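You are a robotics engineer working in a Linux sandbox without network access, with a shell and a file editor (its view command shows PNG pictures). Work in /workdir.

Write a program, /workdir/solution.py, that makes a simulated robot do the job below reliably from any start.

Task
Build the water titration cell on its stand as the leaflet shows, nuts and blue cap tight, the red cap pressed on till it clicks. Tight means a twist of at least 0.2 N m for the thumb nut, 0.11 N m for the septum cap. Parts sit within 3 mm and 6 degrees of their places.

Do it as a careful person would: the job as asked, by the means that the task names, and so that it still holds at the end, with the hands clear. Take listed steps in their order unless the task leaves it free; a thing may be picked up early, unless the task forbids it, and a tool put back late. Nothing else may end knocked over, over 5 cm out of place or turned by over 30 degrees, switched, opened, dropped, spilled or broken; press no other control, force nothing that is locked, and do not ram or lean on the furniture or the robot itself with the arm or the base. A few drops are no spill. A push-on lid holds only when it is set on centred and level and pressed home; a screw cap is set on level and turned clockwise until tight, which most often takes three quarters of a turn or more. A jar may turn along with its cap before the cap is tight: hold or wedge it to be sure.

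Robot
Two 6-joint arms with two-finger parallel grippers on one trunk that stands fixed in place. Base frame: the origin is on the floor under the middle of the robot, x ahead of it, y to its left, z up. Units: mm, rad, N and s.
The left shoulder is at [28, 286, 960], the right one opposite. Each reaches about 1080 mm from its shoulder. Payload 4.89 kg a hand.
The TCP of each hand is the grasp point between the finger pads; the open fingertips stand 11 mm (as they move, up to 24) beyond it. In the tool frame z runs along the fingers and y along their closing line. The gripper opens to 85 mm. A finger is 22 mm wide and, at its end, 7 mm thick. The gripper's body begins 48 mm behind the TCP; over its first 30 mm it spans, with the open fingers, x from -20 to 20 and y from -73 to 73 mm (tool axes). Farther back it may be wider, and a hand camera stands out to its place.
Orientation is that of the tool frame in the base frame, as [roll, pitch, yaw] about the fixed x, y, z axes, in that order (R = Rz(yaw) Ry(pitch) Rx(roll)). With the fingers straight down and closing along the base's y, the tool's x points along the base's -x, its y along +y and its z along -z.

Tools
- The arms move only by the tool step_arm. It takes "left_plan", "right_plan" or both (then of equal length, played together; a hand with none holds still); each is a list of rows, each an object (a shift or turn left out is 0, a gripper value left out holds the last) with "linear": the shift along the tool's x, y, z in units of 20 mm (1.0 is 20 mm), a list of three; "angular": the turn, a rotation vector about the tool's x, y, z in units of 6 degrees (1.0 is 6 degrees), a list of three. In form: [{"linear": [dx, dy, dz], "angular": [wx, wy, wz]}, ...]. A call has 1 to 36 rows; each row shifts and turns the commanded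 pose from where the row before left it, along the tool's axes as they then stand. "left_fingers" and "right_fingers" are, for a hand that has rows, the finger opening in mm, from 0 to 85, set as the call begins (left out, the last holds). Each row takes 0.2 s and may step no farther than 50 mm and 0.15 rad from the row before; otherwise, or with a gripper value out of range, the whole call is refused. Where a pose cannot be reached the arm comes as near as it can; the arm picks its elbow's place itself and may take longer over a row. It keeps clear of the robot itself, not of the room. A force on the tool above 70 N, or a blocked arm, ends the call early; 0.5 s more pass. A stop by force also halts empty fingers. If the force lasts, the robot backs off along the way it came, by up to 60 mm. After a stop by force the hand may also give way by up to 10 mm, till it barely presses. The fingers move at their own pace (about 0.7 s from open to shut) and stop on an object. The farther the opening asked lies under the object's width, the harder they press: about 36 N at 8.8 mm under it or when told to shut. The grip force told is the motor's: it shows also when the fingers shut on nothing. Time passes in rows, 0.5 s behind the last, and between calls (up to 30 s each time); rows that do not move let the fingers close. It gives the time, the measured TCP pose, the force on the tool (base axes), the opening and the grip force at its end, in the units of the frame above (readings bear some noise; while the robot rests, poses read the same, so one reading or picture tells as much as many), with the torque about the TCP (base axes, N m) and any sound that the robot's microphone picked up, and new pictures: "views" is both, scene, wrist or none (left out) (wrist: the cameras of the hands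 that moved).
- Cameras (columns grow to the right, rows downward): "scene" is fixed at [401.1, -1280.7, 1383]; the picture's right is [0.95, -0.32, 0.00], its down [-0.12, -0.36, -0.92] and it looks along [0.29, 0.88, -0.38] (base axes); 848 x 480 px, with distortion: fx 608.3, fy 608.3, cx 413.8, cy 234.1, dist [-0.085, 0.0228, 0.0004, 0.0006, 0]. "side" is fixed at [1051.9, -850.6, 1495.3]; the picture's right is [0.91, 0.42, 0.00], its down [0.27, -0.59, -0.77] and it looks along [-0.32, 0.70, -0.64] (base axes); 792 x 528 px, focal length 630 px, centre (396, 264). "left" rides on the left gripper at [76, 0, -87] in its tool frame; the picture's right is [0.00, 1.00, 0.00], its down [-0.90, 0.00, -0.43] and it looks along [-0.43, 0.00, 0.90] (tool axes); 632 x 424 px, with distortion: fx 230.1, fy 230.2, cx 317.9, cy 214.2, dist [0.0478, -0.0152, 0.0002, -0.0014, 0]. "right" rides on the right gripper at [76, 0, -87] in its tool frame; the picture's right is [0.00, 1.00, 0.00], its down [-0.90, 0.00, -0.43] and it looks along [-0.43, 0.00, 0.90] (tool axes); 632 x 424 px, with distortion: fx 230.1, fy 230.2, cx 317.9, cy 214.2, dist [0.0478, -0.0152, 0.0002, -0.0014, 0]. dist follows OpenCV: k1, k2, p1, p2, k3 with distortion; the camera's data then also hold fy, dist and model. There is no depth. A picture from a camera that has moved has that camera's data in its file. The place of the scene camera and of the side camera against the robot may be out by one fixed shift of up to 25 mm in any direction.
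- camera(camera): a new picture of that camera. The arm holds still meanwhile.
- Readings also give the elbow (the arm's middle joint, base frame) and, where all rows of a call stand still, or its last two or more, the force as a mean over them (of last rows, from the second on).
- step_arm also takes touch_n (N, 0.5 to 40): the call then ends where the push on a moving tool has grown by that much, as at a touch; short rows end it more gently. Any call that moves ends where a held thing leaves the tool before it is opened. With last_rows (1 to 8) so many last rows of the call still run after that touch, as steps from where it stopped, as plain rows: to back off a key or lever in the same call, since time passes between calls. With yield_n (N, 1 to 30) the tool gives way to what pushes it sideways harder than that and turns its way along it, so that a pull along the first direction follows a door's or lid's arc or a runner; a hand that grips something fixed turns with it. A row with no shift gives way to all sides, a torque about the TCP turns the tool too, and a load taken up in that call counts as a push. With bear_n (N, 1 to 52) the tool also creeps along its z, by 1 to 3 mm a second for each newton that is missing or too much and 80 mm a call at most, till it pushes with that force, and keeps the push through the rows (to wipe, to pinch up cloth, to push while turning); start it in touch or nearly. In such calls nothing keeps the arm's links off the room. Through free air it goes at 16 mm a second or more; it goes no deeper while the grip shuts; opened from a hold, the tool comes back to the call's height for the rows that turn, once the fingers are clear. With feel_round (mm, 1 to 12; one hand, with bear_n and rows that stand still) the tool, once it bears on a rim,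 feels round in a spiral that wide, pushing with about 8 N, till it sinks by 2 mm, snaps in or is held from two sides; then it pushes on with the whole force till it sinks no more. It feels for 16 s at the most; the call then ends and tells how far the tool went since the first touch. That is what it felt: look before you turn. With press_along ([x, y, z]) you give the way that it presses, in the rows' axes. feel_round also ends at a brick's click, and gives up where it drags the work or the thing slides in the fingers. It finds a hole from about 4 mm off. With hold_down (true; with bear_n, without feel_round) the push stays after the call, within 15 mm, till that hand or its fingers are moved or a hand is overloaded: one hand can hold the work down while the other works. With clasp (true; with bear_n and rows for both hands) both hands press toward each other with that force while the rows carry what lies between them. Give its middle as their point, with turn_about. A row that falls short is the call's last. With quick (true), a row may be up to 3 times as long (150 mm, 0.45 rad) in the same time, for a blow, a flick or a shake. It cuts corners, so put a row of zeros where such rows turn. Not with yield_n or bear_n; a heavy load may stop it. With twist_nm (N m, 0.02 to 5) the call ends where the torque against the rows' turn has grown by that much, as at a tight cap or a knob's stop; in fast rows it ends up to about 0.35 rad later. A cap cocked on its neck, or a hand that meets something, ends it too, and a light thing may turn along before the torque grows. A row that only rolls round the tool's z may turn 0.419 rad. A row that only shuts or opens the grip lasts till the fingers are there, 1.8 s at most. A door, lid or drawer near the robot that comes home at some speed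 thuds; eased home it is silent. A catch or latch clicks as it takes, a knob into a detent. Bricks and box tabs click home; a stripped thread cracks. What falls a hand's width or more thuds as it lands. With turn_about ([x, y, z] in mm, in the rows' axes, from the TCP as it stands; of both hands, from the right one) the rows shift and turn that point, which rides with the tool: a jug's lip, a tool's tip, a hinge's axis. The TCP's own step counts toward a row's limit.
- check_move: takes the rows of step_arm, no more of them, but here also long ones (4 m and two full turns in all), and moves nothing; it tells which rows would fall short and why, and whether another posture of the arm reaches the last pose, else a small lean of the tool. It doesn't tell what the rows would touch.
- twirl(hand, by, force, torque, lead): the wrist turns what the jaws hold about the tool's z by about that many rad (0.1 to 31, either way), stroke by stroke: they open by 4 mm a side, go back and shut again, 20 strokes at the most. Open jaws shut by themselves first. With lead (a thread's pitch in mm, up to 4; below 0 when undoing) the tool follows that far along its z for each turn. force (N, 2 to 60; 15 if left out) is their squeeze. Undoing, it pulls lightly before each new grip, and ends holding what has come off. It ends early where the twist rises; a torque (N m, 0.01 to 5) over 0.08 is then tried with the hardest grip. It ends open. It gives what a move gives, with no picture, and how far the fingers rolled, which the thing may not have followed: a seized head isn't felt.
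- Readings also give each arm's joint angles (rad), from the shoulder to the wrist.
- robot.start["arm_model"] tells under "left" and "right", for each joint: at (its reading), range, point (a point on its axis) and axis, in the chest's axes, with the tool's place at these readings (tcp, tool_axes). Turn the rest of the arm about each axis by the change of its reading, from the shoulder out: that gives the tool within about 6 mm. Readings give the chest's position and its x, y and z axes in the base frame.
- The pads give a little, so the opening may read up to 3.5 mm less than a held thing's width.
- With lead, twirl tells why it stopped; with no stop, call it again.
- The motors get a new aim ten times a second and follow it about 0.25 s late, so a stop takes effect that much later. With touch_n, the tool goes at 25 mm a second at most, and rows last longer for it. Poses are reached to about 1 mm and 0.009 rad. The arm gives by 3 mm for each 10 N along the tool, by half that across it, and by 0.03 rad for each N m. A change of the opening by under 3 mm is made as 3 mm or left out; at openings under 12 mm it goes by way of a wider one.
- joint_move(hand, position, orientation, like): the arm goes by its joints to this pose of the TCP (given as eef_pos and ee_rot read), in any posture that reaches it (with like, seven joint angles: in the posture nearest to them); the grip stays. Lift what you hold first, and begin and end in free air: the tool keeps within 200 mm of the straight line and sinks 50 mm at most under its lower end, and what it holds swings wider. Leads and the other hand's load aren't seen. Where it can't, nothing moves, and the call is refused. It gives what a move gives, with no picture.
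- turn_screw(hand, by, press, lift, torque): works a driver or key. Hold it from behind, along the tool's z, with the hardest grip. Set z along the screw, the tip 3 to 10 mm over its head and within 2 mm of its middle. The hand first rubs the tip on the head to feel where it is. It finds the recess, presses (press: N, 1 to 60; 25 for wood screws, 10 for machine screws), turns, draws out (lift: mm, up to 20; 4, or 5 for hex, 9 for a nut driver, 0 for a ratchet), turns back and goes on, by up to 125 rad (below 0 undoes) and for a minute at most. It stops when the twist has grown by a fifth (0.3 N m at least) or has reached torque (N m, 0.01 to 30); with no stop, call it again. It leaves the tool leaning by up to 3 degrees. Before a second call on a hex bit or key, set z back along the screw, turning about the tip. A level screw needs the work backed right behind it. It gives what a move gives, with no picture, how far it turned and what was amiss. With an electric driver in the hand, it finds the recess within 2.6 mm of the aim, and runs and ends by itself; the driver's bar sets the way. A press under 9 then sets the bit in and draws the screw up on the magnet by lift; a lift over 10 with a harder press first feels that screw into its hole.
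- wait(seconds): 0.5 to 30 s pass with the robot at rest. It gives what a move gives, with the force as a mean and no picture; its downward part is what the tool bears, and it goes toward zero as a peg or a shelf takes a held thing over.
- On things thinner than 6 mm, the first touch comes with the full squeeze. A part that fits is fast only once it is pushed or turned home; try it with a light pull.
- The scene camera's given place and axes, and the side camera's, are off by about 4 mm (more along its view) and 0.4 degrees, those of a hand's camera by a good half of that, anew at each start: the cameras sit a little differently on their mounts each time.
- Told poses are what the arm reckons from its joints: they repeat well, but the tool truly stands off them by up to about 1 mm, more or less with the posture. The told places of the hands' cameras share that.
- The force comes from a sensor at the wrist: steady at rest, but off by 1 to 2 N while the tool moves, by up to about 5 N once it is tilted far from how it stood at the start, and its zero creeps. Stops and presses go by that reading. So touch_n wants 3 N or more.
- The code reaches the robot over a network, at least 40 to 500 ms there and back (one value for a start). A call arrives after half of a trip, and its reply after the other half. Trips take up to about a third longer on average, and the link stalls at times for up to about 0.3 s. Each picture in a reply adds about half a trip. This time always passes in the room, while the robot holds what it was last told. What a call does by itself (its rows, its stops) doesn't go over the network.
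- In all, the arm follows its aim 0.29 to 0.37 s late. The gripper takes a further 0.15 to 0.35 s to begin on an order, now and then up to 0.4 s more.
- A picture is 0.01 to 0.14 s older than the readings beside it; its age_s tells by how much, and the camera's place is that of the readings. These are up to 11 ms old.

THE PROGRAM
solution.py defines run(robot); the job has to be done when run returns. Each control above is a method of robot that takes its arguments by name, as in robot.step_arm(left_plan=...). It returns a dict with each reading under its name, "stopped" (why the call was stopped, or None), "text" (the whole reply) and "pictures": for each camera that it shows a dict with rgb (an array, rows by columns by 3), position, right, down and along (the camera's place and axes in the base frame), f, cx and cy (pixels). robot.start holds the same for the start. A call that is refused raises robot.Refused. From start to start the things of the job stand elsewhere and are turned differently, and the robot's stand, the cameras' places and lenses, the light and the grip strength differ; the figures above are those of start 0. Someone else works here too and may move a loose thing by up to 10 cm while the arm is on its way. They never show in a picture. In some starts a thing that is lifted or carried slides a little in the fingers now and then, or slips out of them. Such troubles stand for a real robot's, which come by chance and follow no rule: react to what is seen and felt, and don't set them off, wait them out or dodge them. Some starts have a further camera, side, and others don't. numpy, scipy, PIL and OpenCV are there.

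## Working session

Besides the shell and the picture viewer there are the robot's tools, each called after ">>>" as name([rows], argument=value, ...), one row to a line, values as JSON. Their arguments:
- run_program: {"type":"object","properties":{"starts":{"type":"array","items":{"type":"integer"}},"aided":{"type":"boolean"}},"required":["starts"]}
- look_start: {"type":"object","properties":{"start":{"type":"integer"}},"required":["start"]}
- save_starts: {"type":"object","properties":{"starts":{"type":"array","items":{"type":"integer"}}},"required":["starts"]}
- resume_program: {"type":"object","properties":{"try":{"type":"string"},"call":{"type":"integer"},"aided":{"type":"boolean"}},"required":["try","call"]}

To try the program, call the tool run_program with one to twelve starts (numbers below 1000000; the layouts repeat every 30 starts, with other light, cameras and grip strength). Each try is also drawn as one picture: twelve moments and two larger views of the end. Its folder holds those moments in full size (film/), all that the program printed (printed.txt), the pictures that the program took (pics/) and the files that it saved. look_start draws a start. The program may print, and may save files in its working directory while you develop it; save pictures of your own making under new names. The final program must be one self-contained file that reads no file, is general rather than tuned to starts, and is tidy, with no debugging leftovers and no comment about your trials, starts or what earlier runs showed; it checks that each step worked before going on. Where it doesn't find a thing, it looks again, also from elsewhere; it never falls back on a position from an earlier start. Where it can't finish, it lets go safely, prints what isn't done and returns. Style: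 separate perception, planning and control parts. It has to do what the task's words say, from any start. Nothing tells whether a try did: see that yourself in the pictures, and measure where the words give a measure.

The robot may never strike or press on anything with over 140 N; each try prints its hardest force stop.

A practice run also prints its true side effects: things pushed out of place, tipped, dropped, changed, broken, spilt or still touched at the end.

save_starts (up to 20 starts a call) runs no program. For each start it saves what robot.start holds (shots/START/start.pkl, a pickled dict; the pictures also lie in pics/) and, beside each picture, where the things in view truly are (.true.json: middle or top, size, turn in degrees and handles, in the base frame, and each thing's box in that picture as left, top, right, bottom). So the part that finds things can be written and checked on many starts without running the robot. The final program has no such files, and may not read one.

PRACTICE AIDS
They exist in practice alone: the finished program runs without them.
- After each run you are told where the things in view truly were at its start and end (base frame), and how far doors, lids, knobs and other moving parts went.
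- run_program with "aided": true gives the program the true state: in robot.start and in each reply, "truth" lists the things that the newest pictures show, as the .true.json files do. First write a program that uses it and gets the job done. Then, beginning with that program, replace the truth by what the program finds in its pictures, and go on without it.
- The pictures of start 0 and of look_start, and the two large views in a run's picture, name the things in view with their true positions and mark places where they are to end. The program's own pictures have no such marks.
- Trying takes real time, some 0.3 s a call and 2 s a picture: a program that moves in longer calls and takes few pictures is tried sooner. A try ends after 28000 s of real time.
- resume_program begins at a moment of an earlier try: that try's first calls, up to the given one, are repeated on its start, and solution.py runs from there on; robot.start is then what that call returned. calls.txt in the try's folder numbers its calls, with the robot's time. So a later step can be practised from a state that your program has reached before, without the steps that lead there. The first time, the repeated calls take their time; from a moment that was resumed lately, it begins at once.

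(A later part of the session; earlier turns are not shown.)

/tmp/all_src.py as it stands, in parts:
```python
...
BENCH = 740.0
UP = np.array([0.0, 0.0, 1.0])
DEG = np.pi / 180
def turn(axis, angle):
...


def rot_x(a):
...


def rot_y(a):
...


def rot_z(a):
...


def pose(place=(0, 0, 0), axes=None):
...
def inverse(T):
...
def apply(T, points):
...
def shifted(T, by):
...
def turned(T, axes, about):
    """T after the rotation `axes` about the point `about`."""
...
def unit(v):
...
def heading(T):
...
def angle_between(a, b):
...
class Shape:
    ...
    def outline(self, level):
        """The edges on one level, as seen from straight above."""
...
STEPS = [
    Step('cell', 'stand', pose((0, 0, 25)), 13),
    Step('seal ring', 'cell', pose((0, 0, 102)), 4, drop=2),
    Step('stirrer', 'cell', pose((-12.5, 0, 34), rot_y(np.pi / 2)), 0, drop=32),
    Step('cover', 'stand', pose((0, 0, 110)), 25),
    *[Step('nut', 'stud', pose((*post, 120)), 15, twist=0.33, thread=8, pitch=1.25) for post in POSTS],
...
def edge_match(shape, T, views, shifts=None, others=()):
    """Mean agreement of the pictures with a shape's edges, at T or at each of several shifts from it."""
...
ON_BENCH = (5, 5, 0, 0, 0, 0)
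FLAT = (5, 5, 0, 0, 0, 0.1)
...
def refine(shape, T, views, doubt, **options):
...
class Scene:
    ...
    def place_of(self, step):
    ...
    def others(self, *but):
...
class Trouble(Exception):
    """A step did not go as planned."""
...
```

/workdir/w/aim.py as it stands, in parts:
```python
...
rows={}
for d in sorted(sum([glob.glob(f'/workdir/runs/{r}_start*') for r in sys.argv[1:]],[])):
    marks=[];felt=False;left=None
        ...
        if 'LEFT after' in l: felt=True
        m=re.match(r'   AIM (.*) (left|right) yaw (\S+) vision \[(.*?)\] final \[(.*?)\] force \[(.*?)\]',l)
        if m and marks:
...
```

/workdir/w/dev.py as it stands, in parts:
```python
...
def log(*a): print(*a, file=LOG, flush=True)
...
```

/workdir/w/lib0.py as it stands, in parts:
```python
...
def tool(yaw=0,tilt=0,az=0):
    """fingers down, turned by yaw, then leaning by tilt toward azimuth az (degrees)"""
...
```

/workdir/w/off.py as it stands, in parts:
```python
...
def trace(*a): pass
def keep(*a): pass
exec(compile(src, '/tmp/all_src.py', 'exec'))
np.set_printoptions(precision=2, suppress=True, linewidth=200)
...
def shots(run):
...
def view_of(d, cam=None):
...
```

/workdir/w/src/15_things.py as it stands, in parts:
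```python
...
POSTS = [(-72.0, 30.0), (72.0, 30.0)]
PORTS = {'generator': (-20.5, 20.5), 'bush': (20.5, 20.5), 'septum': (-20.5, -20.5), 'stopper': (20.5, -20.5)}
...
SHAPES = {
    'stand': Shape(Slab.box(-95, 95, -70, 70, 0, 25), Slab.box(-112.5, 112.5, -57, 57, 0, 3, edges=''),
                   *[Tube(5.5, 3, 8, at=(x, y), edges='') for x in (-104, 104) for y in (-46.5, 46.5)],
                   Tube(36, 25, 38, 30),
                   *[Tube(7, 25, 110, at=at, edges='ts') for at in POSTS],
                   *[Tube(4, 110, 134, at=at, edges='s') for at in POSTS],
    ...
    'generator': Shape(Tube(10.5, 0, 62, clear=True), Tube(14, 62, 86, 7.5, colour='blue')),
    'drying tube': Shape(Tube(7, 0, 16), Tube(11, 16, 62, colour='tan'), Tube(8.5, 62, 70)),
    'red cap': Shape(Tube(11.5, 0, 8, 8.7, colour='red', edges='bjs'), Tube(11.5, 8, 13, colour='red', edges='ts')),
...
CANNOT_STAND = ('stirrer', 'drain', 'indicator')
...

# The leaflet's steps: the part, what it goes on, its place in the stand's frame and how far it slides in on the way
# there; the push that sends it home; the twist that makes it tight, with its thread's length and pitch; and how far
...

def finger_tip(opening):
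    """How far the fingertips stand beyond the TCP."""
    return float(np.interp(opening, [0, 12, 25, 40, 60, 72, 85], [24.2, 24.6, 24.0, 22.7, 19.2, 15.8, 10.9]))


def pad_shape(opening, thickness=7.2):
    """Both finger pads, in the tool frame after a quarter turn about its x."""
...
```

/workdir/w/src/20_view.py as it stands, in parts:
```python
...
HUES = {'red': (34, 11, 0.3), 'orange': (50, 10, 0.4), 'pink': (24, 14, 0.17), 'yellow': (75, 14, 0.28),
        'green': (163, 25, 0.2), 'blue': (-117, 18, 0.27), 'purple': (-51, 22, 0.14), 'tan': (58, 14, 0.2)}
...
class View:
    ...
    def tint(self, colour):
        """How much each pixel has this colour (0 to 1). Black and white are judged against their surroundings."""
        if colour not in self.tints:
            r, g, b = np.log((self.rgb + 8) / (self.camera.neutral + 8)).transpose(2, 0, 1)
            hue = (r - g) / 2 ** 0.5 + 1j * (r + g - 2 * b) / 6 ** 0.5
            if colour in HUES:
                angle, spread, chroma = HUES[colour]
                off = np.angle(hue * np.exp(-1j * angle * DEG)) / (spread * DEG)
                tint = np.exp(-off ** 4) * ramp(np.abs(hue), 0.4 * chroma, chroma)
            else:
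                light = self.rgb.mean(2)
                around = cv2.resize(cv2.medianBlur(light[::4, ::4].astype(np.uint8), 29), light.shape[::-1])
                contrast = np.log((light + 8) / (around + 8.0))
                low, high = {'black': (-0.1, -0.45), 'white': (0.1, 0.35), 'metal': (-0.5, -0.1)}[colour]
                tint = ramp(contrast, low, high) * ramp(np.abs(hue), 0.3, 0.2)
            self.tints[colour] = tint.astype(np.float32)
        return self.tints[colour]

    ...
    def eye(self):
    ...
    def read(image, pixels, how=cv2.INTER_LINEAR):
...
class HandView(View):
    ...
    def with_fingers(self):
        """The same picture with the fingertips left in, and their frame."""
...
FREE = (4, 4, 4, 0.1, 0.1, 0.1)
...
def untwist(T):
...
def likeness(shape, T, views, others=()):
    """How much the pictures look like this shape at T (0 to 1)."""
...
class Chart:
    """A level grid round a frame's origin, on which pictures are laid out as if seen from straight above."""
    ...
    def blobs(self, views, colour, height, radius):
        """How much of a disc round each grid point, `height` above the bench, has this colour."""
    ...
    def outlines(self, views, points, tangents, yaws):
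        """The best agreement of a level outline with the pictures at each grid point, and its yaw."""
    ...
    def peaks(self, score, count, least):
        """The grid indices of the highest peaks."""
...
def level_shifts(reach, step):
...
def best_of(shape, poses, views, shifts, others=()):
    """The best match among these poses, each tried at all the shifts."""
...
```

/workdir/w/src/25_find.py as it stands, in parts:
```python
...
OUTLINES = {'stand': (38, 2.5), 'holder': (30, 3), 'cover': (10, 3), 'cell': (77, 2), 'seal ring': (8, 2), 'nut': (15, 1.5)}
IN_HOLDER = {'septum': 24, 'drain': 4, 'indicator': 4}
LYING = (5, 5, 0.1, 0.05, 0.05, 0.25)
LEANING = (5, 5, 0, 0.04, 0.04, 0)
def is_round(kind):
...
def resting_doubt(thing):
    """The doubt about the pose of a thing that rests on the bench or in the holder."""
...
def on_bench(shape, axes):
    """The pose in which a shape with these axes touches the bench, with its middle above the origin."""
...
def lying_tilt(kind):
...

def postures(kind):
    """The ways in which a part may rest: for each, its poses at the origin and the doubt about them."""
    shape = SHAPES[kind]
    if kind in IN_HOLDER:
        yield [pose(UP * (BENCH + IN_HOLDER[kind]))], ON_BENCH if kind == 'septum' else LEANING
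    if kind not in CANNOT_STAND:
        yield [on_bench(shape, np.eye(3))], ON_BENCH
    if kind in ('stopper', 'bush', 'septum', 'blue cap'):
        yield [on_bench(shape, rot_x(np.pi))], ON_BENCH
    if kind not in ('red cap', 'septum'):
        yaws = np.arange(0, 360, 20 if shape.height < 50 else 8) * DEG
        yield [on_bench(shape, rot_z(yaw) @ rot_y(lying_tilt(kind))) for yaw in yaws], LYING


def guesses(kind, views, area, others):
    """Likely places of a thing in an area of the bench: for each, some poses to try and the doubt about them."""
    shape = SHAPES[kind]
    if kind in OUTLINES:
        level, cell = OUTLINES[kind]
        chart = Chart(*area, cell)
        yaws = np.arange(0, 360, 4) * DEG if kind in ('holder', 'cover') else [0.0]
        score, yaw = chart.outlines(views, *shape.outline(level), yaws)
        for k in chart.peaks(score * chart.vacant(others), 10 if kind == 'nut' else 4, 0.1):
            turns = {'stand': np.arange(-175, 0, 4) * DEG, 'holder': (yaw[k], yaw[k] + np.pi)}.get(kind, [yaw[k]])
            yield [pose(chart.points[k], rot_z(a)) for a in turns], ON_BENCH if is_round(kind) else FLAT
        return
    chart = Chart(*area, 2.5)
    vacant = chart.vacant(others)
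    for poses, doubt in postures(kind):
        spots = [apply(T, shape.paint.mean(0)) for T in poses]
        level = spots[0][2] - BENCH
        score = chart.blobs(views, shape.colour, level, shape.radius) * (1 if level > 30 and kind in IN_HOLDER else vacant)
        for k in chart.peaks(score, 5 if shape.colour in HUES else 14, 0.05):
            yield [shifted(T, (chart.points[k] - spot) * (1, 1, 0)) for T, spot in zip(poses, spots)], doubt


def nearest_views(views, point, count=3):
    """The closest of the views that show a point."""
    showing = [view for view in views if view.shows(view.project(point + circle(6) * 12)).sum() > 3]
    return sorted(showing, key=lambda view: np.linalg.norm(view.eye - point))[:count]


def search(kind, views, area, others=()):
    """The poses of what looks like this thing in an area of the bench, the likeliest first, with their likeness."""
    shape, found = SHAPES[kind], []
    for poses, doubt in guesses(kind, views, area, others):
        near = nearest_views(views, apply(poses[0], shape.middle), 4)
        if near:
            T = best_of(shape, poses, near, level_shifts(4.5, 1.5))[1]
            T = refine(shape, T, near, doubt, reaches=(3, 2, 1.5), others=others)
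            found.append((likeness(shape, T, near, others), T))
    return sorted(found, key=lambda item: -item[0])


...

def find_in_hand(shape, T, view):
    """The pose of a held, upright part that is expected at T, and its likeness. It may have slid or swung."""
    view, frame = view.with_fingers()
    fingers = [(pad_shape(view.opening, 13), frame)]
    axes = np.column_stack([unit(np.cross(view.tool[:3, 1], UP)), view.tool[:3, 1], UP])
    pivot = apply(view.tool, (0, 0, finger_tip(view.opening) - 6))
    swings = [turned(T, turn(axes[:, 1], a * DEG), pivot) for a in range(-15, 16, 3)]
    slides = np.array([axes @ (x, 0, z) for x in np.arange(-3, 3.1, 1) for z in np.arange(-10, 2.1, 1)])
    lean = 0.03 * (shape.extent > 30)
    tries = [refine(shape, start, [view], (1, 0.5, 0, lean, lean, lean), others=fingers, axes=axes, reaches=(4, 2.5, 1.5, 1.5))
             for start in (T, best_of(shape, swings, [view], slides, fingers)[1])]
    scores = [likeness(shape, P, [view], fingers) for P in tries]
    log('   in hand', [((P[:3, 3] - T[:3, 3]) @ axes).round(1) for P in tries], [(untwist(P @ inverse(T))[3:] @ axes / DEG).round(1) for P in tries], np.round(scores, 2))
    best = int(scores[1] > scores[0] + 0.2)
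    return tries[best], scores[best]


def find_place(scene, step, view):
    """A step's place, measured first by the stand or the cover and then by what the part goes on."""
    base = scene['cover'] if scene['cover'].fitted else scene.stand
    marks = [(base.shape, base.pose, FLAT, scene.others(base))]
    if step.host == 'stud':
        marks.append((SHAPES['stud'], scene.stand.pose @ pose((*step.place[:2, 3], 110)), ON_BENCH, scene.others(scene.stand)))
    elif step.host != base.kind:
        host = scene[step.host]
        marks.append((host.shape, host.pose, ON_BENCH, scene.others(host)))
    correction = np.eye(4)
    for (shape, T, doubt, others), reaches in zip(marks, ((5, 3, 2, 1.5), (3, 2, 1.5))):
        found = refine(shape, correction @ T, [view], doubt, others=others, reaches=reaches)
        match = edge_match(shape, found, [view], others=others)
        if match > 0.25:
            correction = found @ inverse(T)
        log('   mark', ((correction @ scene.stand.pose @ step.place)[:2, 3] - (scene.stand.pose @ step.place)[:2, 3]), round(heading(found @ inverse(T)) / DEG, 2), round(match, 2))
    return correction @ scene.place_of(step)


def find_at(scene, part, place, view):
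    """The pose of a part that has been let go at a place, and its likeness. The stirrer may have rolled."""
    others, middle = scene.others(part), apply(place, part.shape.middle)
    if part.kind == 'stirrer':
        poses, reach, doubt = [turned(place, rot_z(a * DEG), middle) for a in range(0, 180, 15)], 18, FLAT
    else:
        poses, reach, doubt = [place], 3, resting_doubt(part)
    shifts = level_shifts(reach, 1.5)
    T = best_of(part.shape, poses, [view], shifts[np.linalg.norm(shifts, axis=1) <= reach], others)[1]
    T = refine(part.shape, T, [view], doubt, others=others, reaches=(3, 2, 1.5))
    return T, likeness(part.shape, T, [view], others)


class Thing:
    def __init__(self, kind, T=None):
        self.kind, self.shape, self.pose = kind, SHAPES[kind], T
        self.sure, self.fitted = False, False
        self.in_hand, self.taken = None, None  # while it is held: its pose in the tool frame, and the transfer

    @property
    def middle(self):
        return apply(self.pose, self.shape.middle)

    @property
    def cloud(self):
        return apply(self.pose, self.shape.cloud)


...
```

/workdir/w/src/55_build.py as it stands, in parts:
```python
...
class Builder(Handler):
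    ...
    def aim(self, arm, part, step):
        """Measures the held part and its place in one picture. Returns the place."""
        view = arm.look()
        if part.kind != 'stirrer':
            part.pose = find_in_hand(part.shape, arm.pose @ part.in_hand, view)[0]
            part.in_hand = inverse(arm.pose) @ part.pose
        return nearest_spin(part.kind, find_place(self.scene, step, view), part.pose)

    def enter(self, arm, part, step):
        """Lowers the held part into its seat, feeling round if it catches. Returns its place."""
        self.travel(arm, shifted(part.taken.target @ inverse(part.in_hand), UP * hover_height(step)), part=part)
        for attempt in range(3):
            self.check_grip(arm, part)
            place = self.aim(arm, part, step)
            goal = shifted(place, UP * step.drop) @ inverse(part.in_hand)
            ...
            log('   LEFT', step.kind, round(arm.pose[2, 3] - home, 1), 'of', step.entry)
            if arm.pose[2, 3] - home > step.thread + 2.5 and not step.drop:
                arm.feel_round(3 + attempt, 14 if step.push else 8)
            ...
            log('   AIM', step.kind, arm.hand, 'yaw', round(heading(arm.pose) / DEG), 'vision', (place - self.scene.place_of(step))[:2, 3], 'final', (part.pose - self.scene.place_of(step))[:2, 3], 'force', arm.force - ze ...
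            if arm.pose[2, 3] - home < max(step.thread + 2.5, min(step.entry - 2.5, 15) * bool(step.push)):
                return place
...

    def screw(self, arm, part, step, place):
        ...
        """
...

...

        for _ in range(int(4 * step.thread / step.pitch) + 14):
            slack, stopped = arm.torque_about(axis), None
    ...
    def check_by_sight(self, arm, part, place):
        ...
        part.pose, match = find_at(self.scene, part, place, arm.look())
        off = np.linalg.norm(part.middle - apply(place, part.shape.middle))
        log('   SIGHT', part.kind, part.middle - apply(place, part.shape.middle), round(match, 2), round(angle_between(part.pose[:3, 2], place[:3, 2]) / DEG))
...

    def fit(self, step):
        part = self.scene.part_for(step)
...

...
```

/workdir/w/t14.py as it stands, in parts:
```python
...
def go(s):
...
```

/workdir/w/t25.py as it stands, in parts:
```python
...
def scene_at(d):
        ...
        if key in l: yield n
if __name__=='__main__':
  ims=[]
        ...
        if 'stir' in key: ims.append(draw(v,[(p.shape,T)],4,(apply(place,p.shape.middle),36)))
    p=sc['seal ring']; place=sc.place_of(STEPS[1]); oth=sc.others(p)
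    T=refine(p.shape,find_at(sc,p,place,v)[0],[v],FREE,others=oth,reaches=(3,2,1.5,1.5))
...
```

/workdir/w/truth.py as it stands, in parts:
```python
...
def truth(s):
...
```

```bash
cd /workdir/runs && sed -n '/PLAN cell/,/SIGHT cell/p' 020_start17/log.txt | cut -c1-330 | grep -v "touch_n': 6"; cd ../w; python3 show.py 020_start17:10,11,12,13 -r 130 -s 2 -c 4 -k cell,stand -z 70
```

```text
PLAN cell left 4.6 tilt [15, 15] hold [ -0.36 -48.3   88.75] 21.5
   #22 67s r [ 400.5 -540.5 1100.4] off [ 0.5 -0.5  0.4] F [-0.7  0.8 -0.3] T [-0.09 -0.03 -0.03] w 85.0 0.0   
   #23 74s l [922.2  14.7 873.8] off [-0.3 -0.7  0.1] F [-0.2  0.2  0.1] T [ 0.   -0.01  0.  ] w 21.7 0.0 {'fingers': 21.5}  
   shot 10
   seen cell [ 0.12  0.3  -0.03] 0.72
   #27 80s l [922.4  15.8 833.2] off [-0.3  0.3  0.9] F [-0.3  0.1  0.2] T [-0.01 -0.05  0.  ] w 21.7 0.1 {'touch_n': 4}  
   #28 81s l [922.6  15.7 828.8] off [-0.1  0.2  0.9] F [-0.4  0.5  0.1] T [-0.06 -0.04  0.  ] w 21.7 0.0 {'touch_n': 3}  
   #29 83s l [922.7  15.6 828.8] off [-0.   0.1  0.9] F [0.2 0.2 0.3] T [-0.06 -0.01 -0.03] w 11.5 42.7 {'fingers': 0.0}  
   #30 85s l [922.3  15.6 843.8] off [-0.4  0.1  0.9] F [-0.3  0.2 -2.1] T [-0.09  0.    0.  ] w 11.5 42.7   
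   #31 89s l [795.8 -70.7 891.6] off [ 0.3  0.4 -0.2] F [ 0.2 -0.1 -1.7] T [-0.08  0.06  0.01] w 11.5 42.6   
   shot 11
   in hand [array([ 0.8, -0.1,  0. ]), array([ 6.5,  0.1, -0.2])] [array([-0.1, -0.1,  0. ]), array([ 0.2, -2.5,  0. ])] [0.25 0.39]
   mark [0.77 0.06] 0.26 0.62
   #33 91s l [795.6 -70.7 870.1] off [-0.2  0.  -0.4] F [-0.3  0.  -1.4] T [-0.06  0.02  0.01] w 11.5 42.0 {'touch_n': 4}  
   #35 94s l [796.3 -70.8 866.2] off [ 0.4  0.1 16.2] F [-0.1  0.6  0.3] T [-0.1  -0.01 -0.01] w 11.5 43.0 {'touch_n': 4} stopped in row 5 (left hand): touch 
   #36 95s l [795.8 -70.7 866. ] off [-0.5  0.1 16.3] F [-0.2  0.4  0.5] T [-0.07 -0.06 -0.01] w 11.5 42.4 {'touch_n': 4} stopped in row 4 (left hand): touch 
   LEFT cell 12.3 of 13
   #37 113s l [794.4 -73.2 861.7] off [-1.4 -2.5 -4.3] F [-1.1 -0.1  6. ] T [ 0.13 -0.18  0.08] w 11.9 42.7 {'feel_round': 3, 'bear_n': 8, 'press_along': [0.27, -0.01, 0.96]}  ['the left tool went since the first touch: [-1.5, -2.3, -4.1]']
   LEFT after feeling 8.0
   AIM cell left yaw 154 vision [0.77 0.06] final [-1.65  1.14] force [-1.37  0.05  7.69]
   #38 115s l [794.2 -72.6 887.6] off [-0.2  0.6 -4.1] F [ 0.2  0.2 -1.8] T [-0.13  0.11 -0.03] w 11.5 43.1   
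   #39 116s l [795.1 -73.2 892.2] off [0.7 0.  0.5] F [ 0.2  0.4 -2. ] T [-0.12  0.09 -0.02] w 11.5 42.6   
   shot 12
   in hand [array([1.1, 0.4, 0. ]), array([ 9.1, -0.2,  1. ])] [array([ 0.3, -0.5, -0. ]), array([-0. , -4.9, -0.1])] [0.23 0.41]
   mark [0.64 0.28] 0.2 0.63
   #42 120s l [799.3 -72.1 871.5] off [ 0.1  0.1 -0.1] F [ 0.1  0.1 -1.9] T [-0.09  0.05 -0.01] w 11.5 43.0 {'touch_n': 4}  
   #45 124s l [798.9 -72.  865.5] off [ 0.2 -0.2 15.3] F [0.6 0.7 0.6] T [-0.05  0.02  0.  ] w 11.5 42.5 {'touch_n': 4} stopped in row 5 (left hand): touch 
   #46 125s l [798.8 -72.  865.5] off [-0.1  0.  15.5] F [ 0.5 -0.2  0.6] T [ 0.01  0.01 -0.01] w 11.5 43.3 {'touch_n': 4} stopped in row 4 (left hand): touch 
   LEFT cell 11.5 of 13
   #47 137s l [794.5 -71.8 854.2] off [ -4.3   0.2 -11.3] F [-1.2 -0.   5.3] T [ 0.02 -0.01 -0.05] w 11.5 42.8 {'feel_round': 4, 'bear_n': 8, 'press_along': [0.26, 0.0, 0.97]} stopped in row 2 (left hand): it sank and bears again, or is held from two sides ['the left tool went since the first touch: [-4.2, 0.2, -11.3]']
   LEFT after feeling 0.2
   AIM cell left yaw 158 vision [0.64 0.28] final [-7.58  5.03] force [-1.45 -0.44  7.36]
   #48 139s l [794.5 -71.8 854.2] off [0. 0. 0.] F [0.1 0.3 0.4] T [-0.05  0.04 -0.02] w 17.8 0.0 {'fingers': 17.5}  
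   #49 141s l [794.1 -71.8 899.3] off [-0.4  0.   0.1] F [ 0.3 -0.1 -0.1] T [-0.01  0.03 -0.01] w 17.8 0.0   
   #50 144s l [794.1 -71.8 899.3] off [0. 0. 0.] F [ 0.4 -0.2 -0.3] T [-0.04  0.05 -0.01] w 50.0 0.1 {'fingers': 50.0}  
   shot 13
   SIGHT cell [ 0.79 -0.47  0.  ] 0.68 0
```

View /workdir/w/a.png

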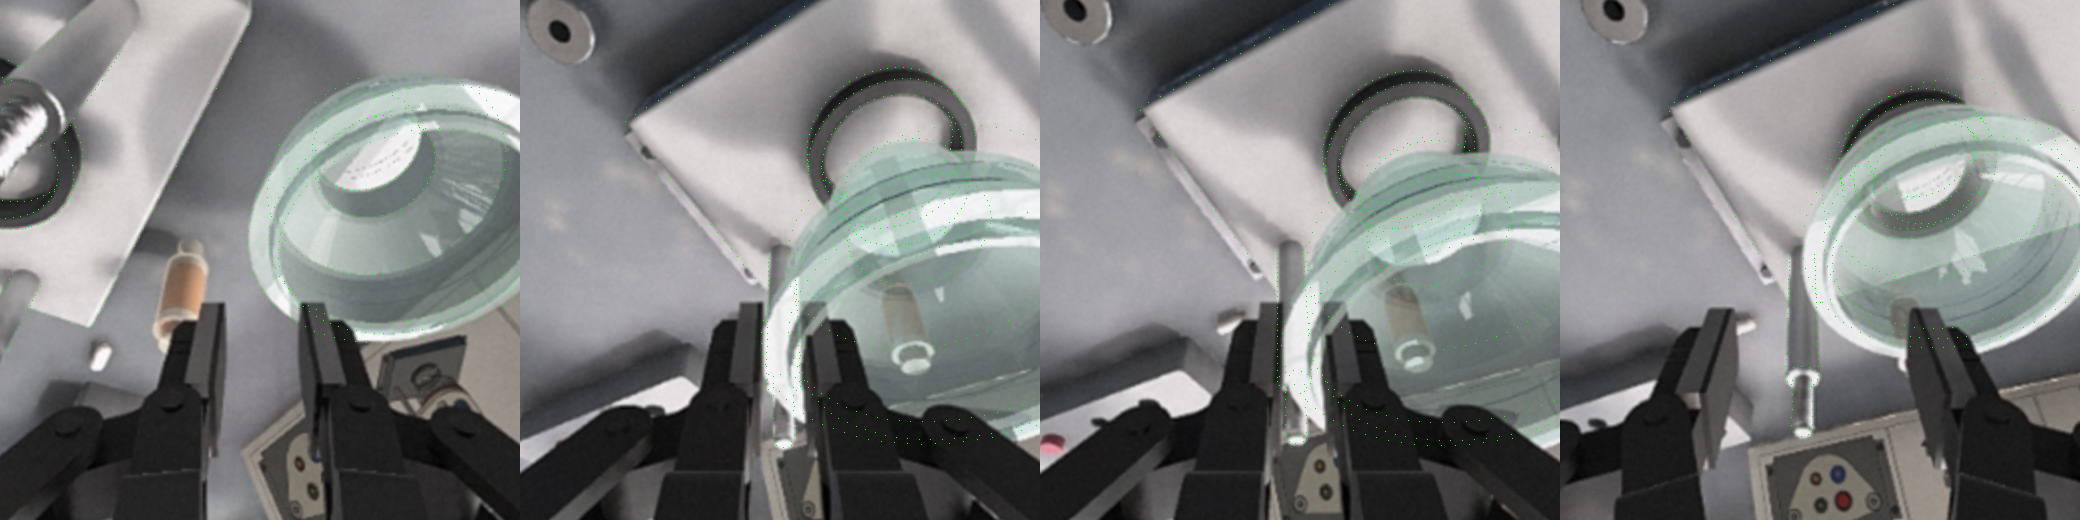

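```bash
cd /workdir/w && cat > t28.py <<'EOF'
from t25 import *
import re
def samples(tags):
    for dd in sorted(sum([glob.glob(f'/workdir/runs/{r}_start*') for r in tags],[])):
        run=os.path.basename(dd); D=None; n=None
        for l in open(dd+'/log.txt'):
            if l.startswith('   shot'): n=int(l.split()[1])
            m=re.match(r'   AIM (.*) (left|right) yaw (\S+) vision \[(.*?)\] final \[(.*?)\] force \[(.*?)\]',l)
            if m:
                D=D or {d['n']:d for d in shots(run)}; d=D[n]; sc=scene_at(d); step=STEPS[sum(p.fitted for p in sc.parts)]
                v,f,F=[np.array(x.split(),float) for x in m.groups()[3:]]
                yield run,d,sc,step,f-0.15*F[:2]
if __name__=='__main__':
  R={}
  for run,d,sc,step,final in samples(sys.argv[1:]):
    if step.kind in ('cell','seal ring','stirrer','drying tube','red cap'): continue
    v=view_of(d); base=sc['cover'] if sc['cover'].fitted else sc.stand; P=sc.place_of(step); out={}
    for name,doubt,reaches in (('flat',FLAT,(5,3,2,1.5)),('fixed',ON_BENCH,(5,3,2,1.5)),('flat3',FLAT,(3,2,1.5)),('free',(5,5,2,0,0,.1),(5,3,2,1.5))):
        F=refine(base.shape,base.pose,[v],doubt,others=sc.others(base),reaches=reaches); out[name]=F
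    out['two']=refine(base.shape,out['fixed'],[v],FLAT,others=sc.others(base),reaches=(2,1.5))
    for name,F in out.items():
        e=np.linalg.norm((F@inverse(base.pose)@P-P)[:2,3]-final)
        R.setdefault(name,{}).setdefault(step.kind,[]).append(e); R[name].setdefault('head',[]).append(abs(heading(F@inverse(base.pose)))/DEG); R[name].setdefault('match',[]).append(edge_match(base.shape,F,[v],others=sc.others(base)))
  for name,r in R.items(): print(f'{name:6}',' '.join(f'{k[:5]} {np.mean(v):.2f}/{np.max(v):.1f}' for k,v in r.items()))
EOF
python3 t28.py 020
```

```text
flat   cover 0.77/2.2 head 0.28/2.3 match 0.73/0.9 nut 0.83/2.3 septu 0.40/0.6 blue  0.78/1.6 stopp 1.02/2.5 bush 1.70/3.4 drain 0.69/1.2 indic 0.88/1.6 gener 0.83/1.4
fixed  cover 0.88/2.1 head 0.00/0.0 match 0.73/0.9 nut 0.90/3.6 septu 0.46/0.9 blue  0.73/1.5 stopp 0.96/2.5 bush 1.70/3.3 drain 0.58/1.2 indic 0.87/1.4 gener 0.82/1.5
flat3  cover 0.79/2.3 head 0.28/1.4 match 0.73/0.9 nut 0.85/2.6 septu 0.39/0.6 blue  0.78/1.5 stopp 1.02/2.5 bush 1.86/3.4 drain 0.69/1.2 indic 0.89/1.5 gener 0.84/1.4
free   cover 0.88/2.7 head 0.27/1.7 match 0.73/0.9 nut 0.79/2.1 septu 0.44/1.1 blue  0.75/1.4 stopp 0.93/1.8 bush 1.77/3.6 drain 0.90/1.2 indic 1.17/1.9 gener 1.26/1.9
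two    cover 0.89/2.2 head 0.21/0.8 match 0.73/0.9 nut 0.92/3.9 septu 0.39/0.6 blue  0.79/1.6 stopp 1.01/2.5 bush 1.73/3.4 drain 0.67/1.2 indic 0.84/1.4 gener 0.84/1.4
```

```bash
cd /workdir/w && cat > ed.py <<'EOF'
def sub(path, old, new):
    path='/workdir/w/'+path
    s=open(path).read(); assert s.count(old)==1, (path, old[:60], s.count(old)); open(path,'w').write(s.replace(old,new))
def span(path, a, b, new):
    path='/workdir/w/'+path
    s=open(path).read(); assert s.count(a)==1, (path,a,s.count(a)); i=s.index(a); j=s.index(b,i) if b else len(s)
    open(path,'w').write(s[:i]+new+s[j:])
EOF
python3 - <<'EOF'
from ed import *
span('src/20_view.py', "                around = cv2.resize(", "                low, high = {", """                wide, close = (cv2.resize(cv2.medianBlur(light[::4, ::4].astype(np.uint8), size), light.shape[::-1])
                               for size in (29, 9))
                contrast = np.log((light + 8) / (8.0 + (np.minimum(wide, close) if colour == 'white' else wide)))
""")
span('src/25_find.py', "def postures(kind):", "def nearest_views", '''def postures(kind):
    """The ways in which a part may rest: for each, its poses at the origin and the doubt about them."""
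    shape = SHAPES[kind]
    if kind in IN_HOLDER:
        yield [pose(UP * (BENCH + IN_HOLDER[kind]))], ON_BENCH if kind == 'septum' else LEANING
    if kind not in CANNOT_STAND:
        yield [on_bench(shape, np.eye(3))], ON_BENCH
    if shape.height < 25:
        yield [on_bench(shape, rot_x(np.pi))], ON_BENCH
    yaws = np.arange(0, 360, 20 if shape.height < 50 else 8) * DEG
    yield [on_bench(shape, rot_z(yaw) @ rot_y(lying_tilt(kind))) for yaw in yaws], LYING


def guesses_by_outline(kind, views, area, others):
    """Likely places of a thing in an area of the bench: for each, some poses to try and the doubt about them."""
    level, cell = OUTLINES[kind]
    chart = Chart(*area, cell)
    yaws = [0.0] if is_round(kind) or kind == 'stand' else np.arange(0, 360, 4) * DEG
    score, yaw = chart.outlines(views, *SHAPES[kind].outline(level), yaws)
    for k in chart.peaks(score * chart.vacant(others), 10 if kind == 'nut' else 4, 0.1):
        turns = {'stand': np.arange(-175, 0, 4) * DEG, 'holder': (yaw[k], yaw[k] + np.pi)}.get(kind, [yaw[k]])
        yield [pose(chart.points[k], rot_z(a)) for a in turns], ON_BENCH if is_round(kind) else FLAT
        if kind == 'nut':
            yield [pose(chart.points[k] + UP * level, rot_x(np.pi))], ON_BENCH


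def guesses_by_colour(kind, views, area, others):
    shape, chart = SHAPES[kind], Chart(*area, 2.5)
    vacant = chart.vacant(others)
    for poses, doubt in postures(kind):
        spots = [apply(T, shape.paint.mean(0)) for T in poses]
        level = spots[0][2] - BENCH
        score = chart.blobs(views, shape.colour, level, shape.radius) * (1 if level > 30 and kind in IN_HOLDER else vacant)
        for k in chart.peaks(score, 5 if shape.colour in HUES else 14, 0.05):
            yield [shifted(T, (chart.points[k] - spot) * (1, 1, 0)) for T, spot in zip(poses, spots)], doubt


''')
span('src/25_find.py', "    shape, found = SHAPES[kind], []", "        near = nearest_views(views, apply(poses[0]", '''    shape, found = SHAPES[kind], []
    guesses = [*guesses_by_outline(kind, views, area, others)] if kind in OUTLINES else []
    guesses += [*guesses_by_colour(kind, views, area, others)] if shape.radius < 20 else []
    for poses, doubt in guesses:
''')
span('src/25_find.py', "def find_in_hand(", "def find_place(", '''def find_in_hand(shape, T, view):
    """The pose of a held, upright part that is expected at T. It may have slid or swung.

    One picture hardly tells how far off a small part is, so that is only believed on strong evidence.
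    """
    view, frame = view.with_fingers()
    fingers = [(pad_shape(view.opening, 13), frame)]
    axes = np.column_stack([unit(np.cross(view.tool[:3, 1], UP)), view.tool[:3, 1], UP])
    pivot = apply(view.tool, (0, 0, finger_tip(view.opening) - 6))
    wide, lean = shape.radius > 30, 0.03 * (shape.extent > 30)
    swings = [turned(T, turn(axes[:, 1], a * DEG), pivot) for a in range(-15, 16, 3)]
    swings += [turned(T, rot_z(a * DEG), pivot) for a in range(-16, 17, 2) if wide]
    slides = np.array([axes @ (x, 0, z) for x in range(-8, 9) for z in range(-10, 3)])
    doubt = (1, 0.5, 1 * wide, lean, lean, lean)
    tries = [refine(shape, start, [view], doubt, others=fingers, axes=axes, reaches=(4, 2.5, 1.5, 1.5))
             for start in (T, best_of(shape, swings, [view], slides, fingers)[1])]
    scores = [likeness(shape, P, [view], fingers) for P in tries]
    log('   in hand', [((apply(P, shape.middle) - apply(T, shape.middle)) @ axes).round(1) for P in tries], [(untwist(P @ inverse(T))[3:] @ axes / DEG).round(1) for P in tries], np.round(scores, 2))
    log_truth(shape, T, axes)
    return tries[int(scores[1] > scores[0] + (0.06 if wide else 0.2))]


''')
sub('src/25_find.py', """    elif step.host != base.kind:""", """    elif step.host not in (base.kind, 'cell'):""")
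span('src/25_find.py', "def find_at(", "class Thing:", '''def find_at(scene, part, place, view):
    """The pose of a part that was let go at a place, and its likeness. The stirrer may have rolled,
    and the seal ring may ride on the cell's lip.
    """
    shape, others = part.shape, scene.others(part)
    starts, reach, doubt = [[place]], 4.5, resting_doubt(part)
    if part.kind == 'stirrer':
        starts, reach, doubt = [[turned(place, rot_z(a * DEG), apply(place, shape.middle)) for a in range(0, 180, 15)]], 18, FLAT
    elif part.kind == 'seal ring':
        starts, doubt = [[shifted(place, UP * z)] for z in (0, 2, 4)], FREE
    shifts = level_shifts(reach, 1.5)
    tries = [best_of(shape, poses, [view], shifts[np.linalg.norm(shifts, axis=1) <= reach], others)[1] for poses in starts]
    tries = [refine(shape, T, [view], doubt, others=others, reaches=(3, 2, 1.5, 1.5)) for T in tries]
    return max(((T, likeness(shape, T, [view], others)) for T in tries), key=lambda found: found[1])


''')
sub('src/55_build.py', "find_in_hand(part.shape, arm.pose @ part.in_hand, view)[0]", "find_in_hand(part.shape, arm.pose @ part.in_hand, view)")
span('src/55_build.py', "        off = np.linalg.norm(part.middle - apply(place", "    def fit(", '''        off = part.middle - apply(place, part.shape.middle)
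        log('   SIGHT', part.kind, off, round(match, 2), round(angle_between(part.pose[:3, 2], place[:3, 2]) / DEG))
        if match < 0.12 or part.kind != 'stirrer' and (np.linalg.norm(off) > 4.5 or off[2] > 1.5):
            raise Trouble(f'the {part.kind} is not in its place')

''')
sub('src/55_build.py', "if arm.pose[2, 3] - home > step.thread + 2.5 and not step.drop:", "if arm.pose[2, 3] - home > (2.5 if step.push else step.short) and not step.drop:")
sub('src/55_build.py', "< max(step.thread + 2.5, min(step.entry - 2.5, 15) * bool(step.push)):", "< step.short:")
sub('src/55_build.py', "int(4 * step.thread / step.pitch) + 14", "int(4 * step.short / step.pitch) + 8")
span('src/15_things.py', "# The leaflet's steps", "def finger_tip", '''# The leaflet's steps: the part, what it goes on, its place in the stand's frame, how far it slides in on the way there
# and how far short of it the hand may be stopped; the push that then sends it home; the twist that makes it tight,
# with its thread's pitch; and how far above its place it has to be let go.
Step = collections.namedtuple('Step', 'kind host place entry short push twist pitch drop', defaults=(0,) * 4)
STEPS = [
    Step('cell', 'stand', pose((0, 0, 25)), 13, 4),
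    Step('seal ring', 'cell', pose((0, 0, 102)), 4, 3, drop=2),
    Step('stirrer', 'cell', pose((-12.5, 0, 34), rot_y(np.pi / 2)), 0, 8, drop=32),
    Step('cover', 'stand', pose((0, 0, 110)), 25, 3),
    *[Step('nut', 'stud', pose((*post, 120)), 15, 10.5, twist=0.33, pitch=1.25) for post in POSTS],
    Step('septum', 'cover', pose((*PORTS['septum'], 128)), 6, 3.5, push=20),
    Step('blue cap', 'septum', pose((*PORTS['septum'], 126.3)), 16, 10.5, twist=0.22, pitch=2.7),
    Step('stopper', 'cover', pose((*PORTS['stopper'], 122)), 12, 9.5, push=50),
    Step('bush', 'cover', pose((*PORTS['bush'], 120)), 14, 11.5, push=50),
    Step('drain', 'stopper', pose((*PORTS['stopper'], 74)), 70, 15, push=25),
    Step('indicator', 'bush', pose((*PORTS['bush'], 76)), 68, 15, push=25),
    Step('generator', 'cover', pose((*PORTS['generator'], 74.3)), 60, 15, push=25),
    Step('drying tube', 'generator', pose((*PORTS['generator'], 142)), 18, 14, push=25),
    Step('red cap', 'drying tube', pose((*PORTS['generator'], 204)), 8, 5.5, push=50),
]


''')
sub('off.py', "def keep(*a): pass", "def keep(*a): pass\ndef log_truth(*a): pass")
open('dev.py','a').write('''
TRUE_NAMES = {'cell': 'titration cell', 'stirrer': 'cell stirrer', 'seal ring': 'seal ring', 'cover': 'cell cover', 'septum': 'septum', 'bush': 'electrode bush', 'stopper': 'bored stopper', 'indicator': 'indicator electrode', 'drain': 'drain tube', 'generator': 'generator electrode', 'drying tube': 'drying tube', 'nut': 'thumb nut', 'blue cap': 'septum cap', 'red cap': 'drying tube cap'}
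def log_truth(shape, T, axes=np.eye(3)):
    kind = next(k for k, s in SHAPES.items() if s is shape); m = apply(T, shape.middle)
    ts = [t for t in getattr(Counted, 'truth', []) if t.get('name') == TRUE_NAMES[kind]]
    if ts:
        t = min(ts, key=lambda t: np.linalg.norm(np.array(t['centre']) - m))
        log('   TRUE', kind, ((np.array(t['centre']) - m) @ axes).round(1), 'tilt', t.get('tilt'))
''')
EOF
cat truth.py; python3 - <<'EOF'
import sys; sys.path.insert(0,'/workdir/w')
from truth import truth
print(truth(0)[1])
EOF
python3 t25.py | cut -c1-80; python3 t14.py 0 2 6 7 9 13 19 27
```

```text
import json,glob,numpy as np
def truth(s):
    out={}
    for c in ('scene','side','left','right'):
        try: t=json.load(open(f'/workdir/shots/{s}/pics/000_{c}.true.json'))
        except Exception: continue
        for th in t['things']:
            k=(th['name'],tuple(th['centre']))
            out[k]=th
    return list(out.values())
{'name': 'cell stirrer', 'centre': [814.0, -247.0, 745.0], 'size': [25.0, 9.0, 9.0], 'yaw': -116.0, 'tilt': 0, 'foot_top_z': [740.0, 749.0], 'box': [369, 268, 381, 275]}
0: like 0.25 edge 0.50 col 0.27 | like 0.03 edge 0.34 col 0.00 | ring [ 3.42 -0.
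3: like 0.44 edge 0.54 col 0.48 | like 0.04 edge 0.35 col 0.00 | ring [ 1.87  0.
7: like 0.52 edge 0.64 col 0.48 | like 0.04 edge 0.40 col 0.00 | ring [0.91 0.27
8: like 0.37 edge 0.50 col 0.42 | like 0.04 edge 0.43 col 0.00 | ring [ 0.18  0.
12: like 0.29 edge 0.53 col 0.30 | like 0.04 edge 0.38 col 0.00 | ring [ 0.05 -0
13: like 0.38 edge 0.57 col 0.38 | like 0.04 edge 0.42 col 0.00 | ring [ 2.24 -0
17: like 0.33 edge 0.45 col 0.43 | like 0.04 edge 0.45 col 0.00 | ring [-0.35 -0
18: like 0.39 edge 0.48 col 0.47 | like 0.04 edge 0.38 col 0.00 | ring [ 0.68 -0
22: like 0.12 edge 0.45 col 0.12 | like 0.04 edge 0.42 col 0.00 | ring [ 1.96  0
27: like 0.38 edge 0.51 col 0.43 | like 0.03 edge 0.34 col 0.00 | ring [-0.74 -0
0: stand 0.78 leaf 0.73 [ 41. 209.] | red cap 0.79/0.77 e0.8 a0 | 14s
2: stand 0.80 leaf 0.84 [-33. 222.] | red cap 0.86/0.83 e0.6 a0 | stirrer 0.48/0.16 e4.0 a-2 | 12s
6: stand 0.76 leaf 0.86 [ 27. 239.] | red cap 0.83/0.79 e2.2 a0 | nut 0.67/0.60 e1.3 a0 | nut 0.56/0.55 e2.2 a0 | 14s
7: stand 0.82 leaf 0.79 [-99. 199.] | red cap 0.84/0.84 e1.8 a180 | 13s
9: stand 0.77 leaf 0.80 [-79. 198.] | red cap 0.81/0.81 e0.7 a180 | nut 0.69/0.69 e1.3 a0 | 13s
13: stand 0.75 leaf 0.83 [-74. 210.] | seal ring 0.92/0.00 e2.9 a0 | red cap 0.83/0.83 e1.5 a180 | nut 0.73/0.64 e3.1 a0 | nut 0.67/0.61 e1.2 a0 | 15s
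19: stand 0.76 leaf 0.78 [ 68. 206.] | red cap 0.80/0.80 e1.5 a0 | 14s
27: stand 0.79 leaf 0.77 [-16. 232.] | generator 0.57/0.32 e2.8 a0 | red cap 0.84/0.84 e0.8 a180 | drain 0.52/0.12 e2.7 a1 | nut 0.64/0.63 e1.3 a0 | nut 0.63/0.63 e2.0 a180 | 14s
holder       score min/med 0.71 0.77 wrong max 0.55 err 1.24 t 0.95
cover        score min/med 0.67 0.71 wrong max 0.16 err 0.56 t 0.94
cell         score min/med 0.59 0.65 wrong max 0.21 err 1.27 t 0.24
seal ring    score min/med 0.92 0.95 wrong max 0.03 err 1.37 t 0.27
generator    score min/med 0.57 0.7 wrong max 0.37 err 1.29 t 0.53
blue cap     score min/med 0.72 0.82 wrong max 0.75 err 1.17 t 0.32
red cap      score min/med 0.79 0.83 wrong max 0.84 err 1.18 t 0.38
indicator    score min/med 0.45 0.51 wrong max 0.08 err 0.93 t 0.9
drain        score min/med 0.48 0.57 wrong max 0.16 err 1.22 t 1.02
septum       score min/med 0.55 0.64 wrong max 0.28 err 1.54 t 0.61
stopper      score min/med 0.61 0.68 wrong max 0.48 err 1.2 t 0.4
drying tube  score min/med 0.55 0.6 wrong max 0.18 err 1.29 t 0.67
nut          score min/med 0.56 0.67 wrong max 0.69 err 1.12 t 1.72
bush         score min/med 0.4 0.61 wrong max 0.51 err 0.66 t 1.67
stirrer      score min/med 0.47 0.65 wrong max 0.4 err 1.07 t 0.43/workdir/w/t14.py:13: RuntimeWarning: invalid value encountered in arccos
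  def err(T): return min((np.linalg.norm(apply(T,sh.middle)-apply(P,sh.middle)),(abs(angle_between(T[:3,2],P[:3,2])/DEG-90)-90 if k=='stirrer' else (np.arccos(np.clip(T[2,2],-1,1))-np.arccos(P[2,2]))/DEG)) for kk,P,_ in TP+([(k,T,0)] if k not in [x[0] for x in TP] else []) if kk==k)
```

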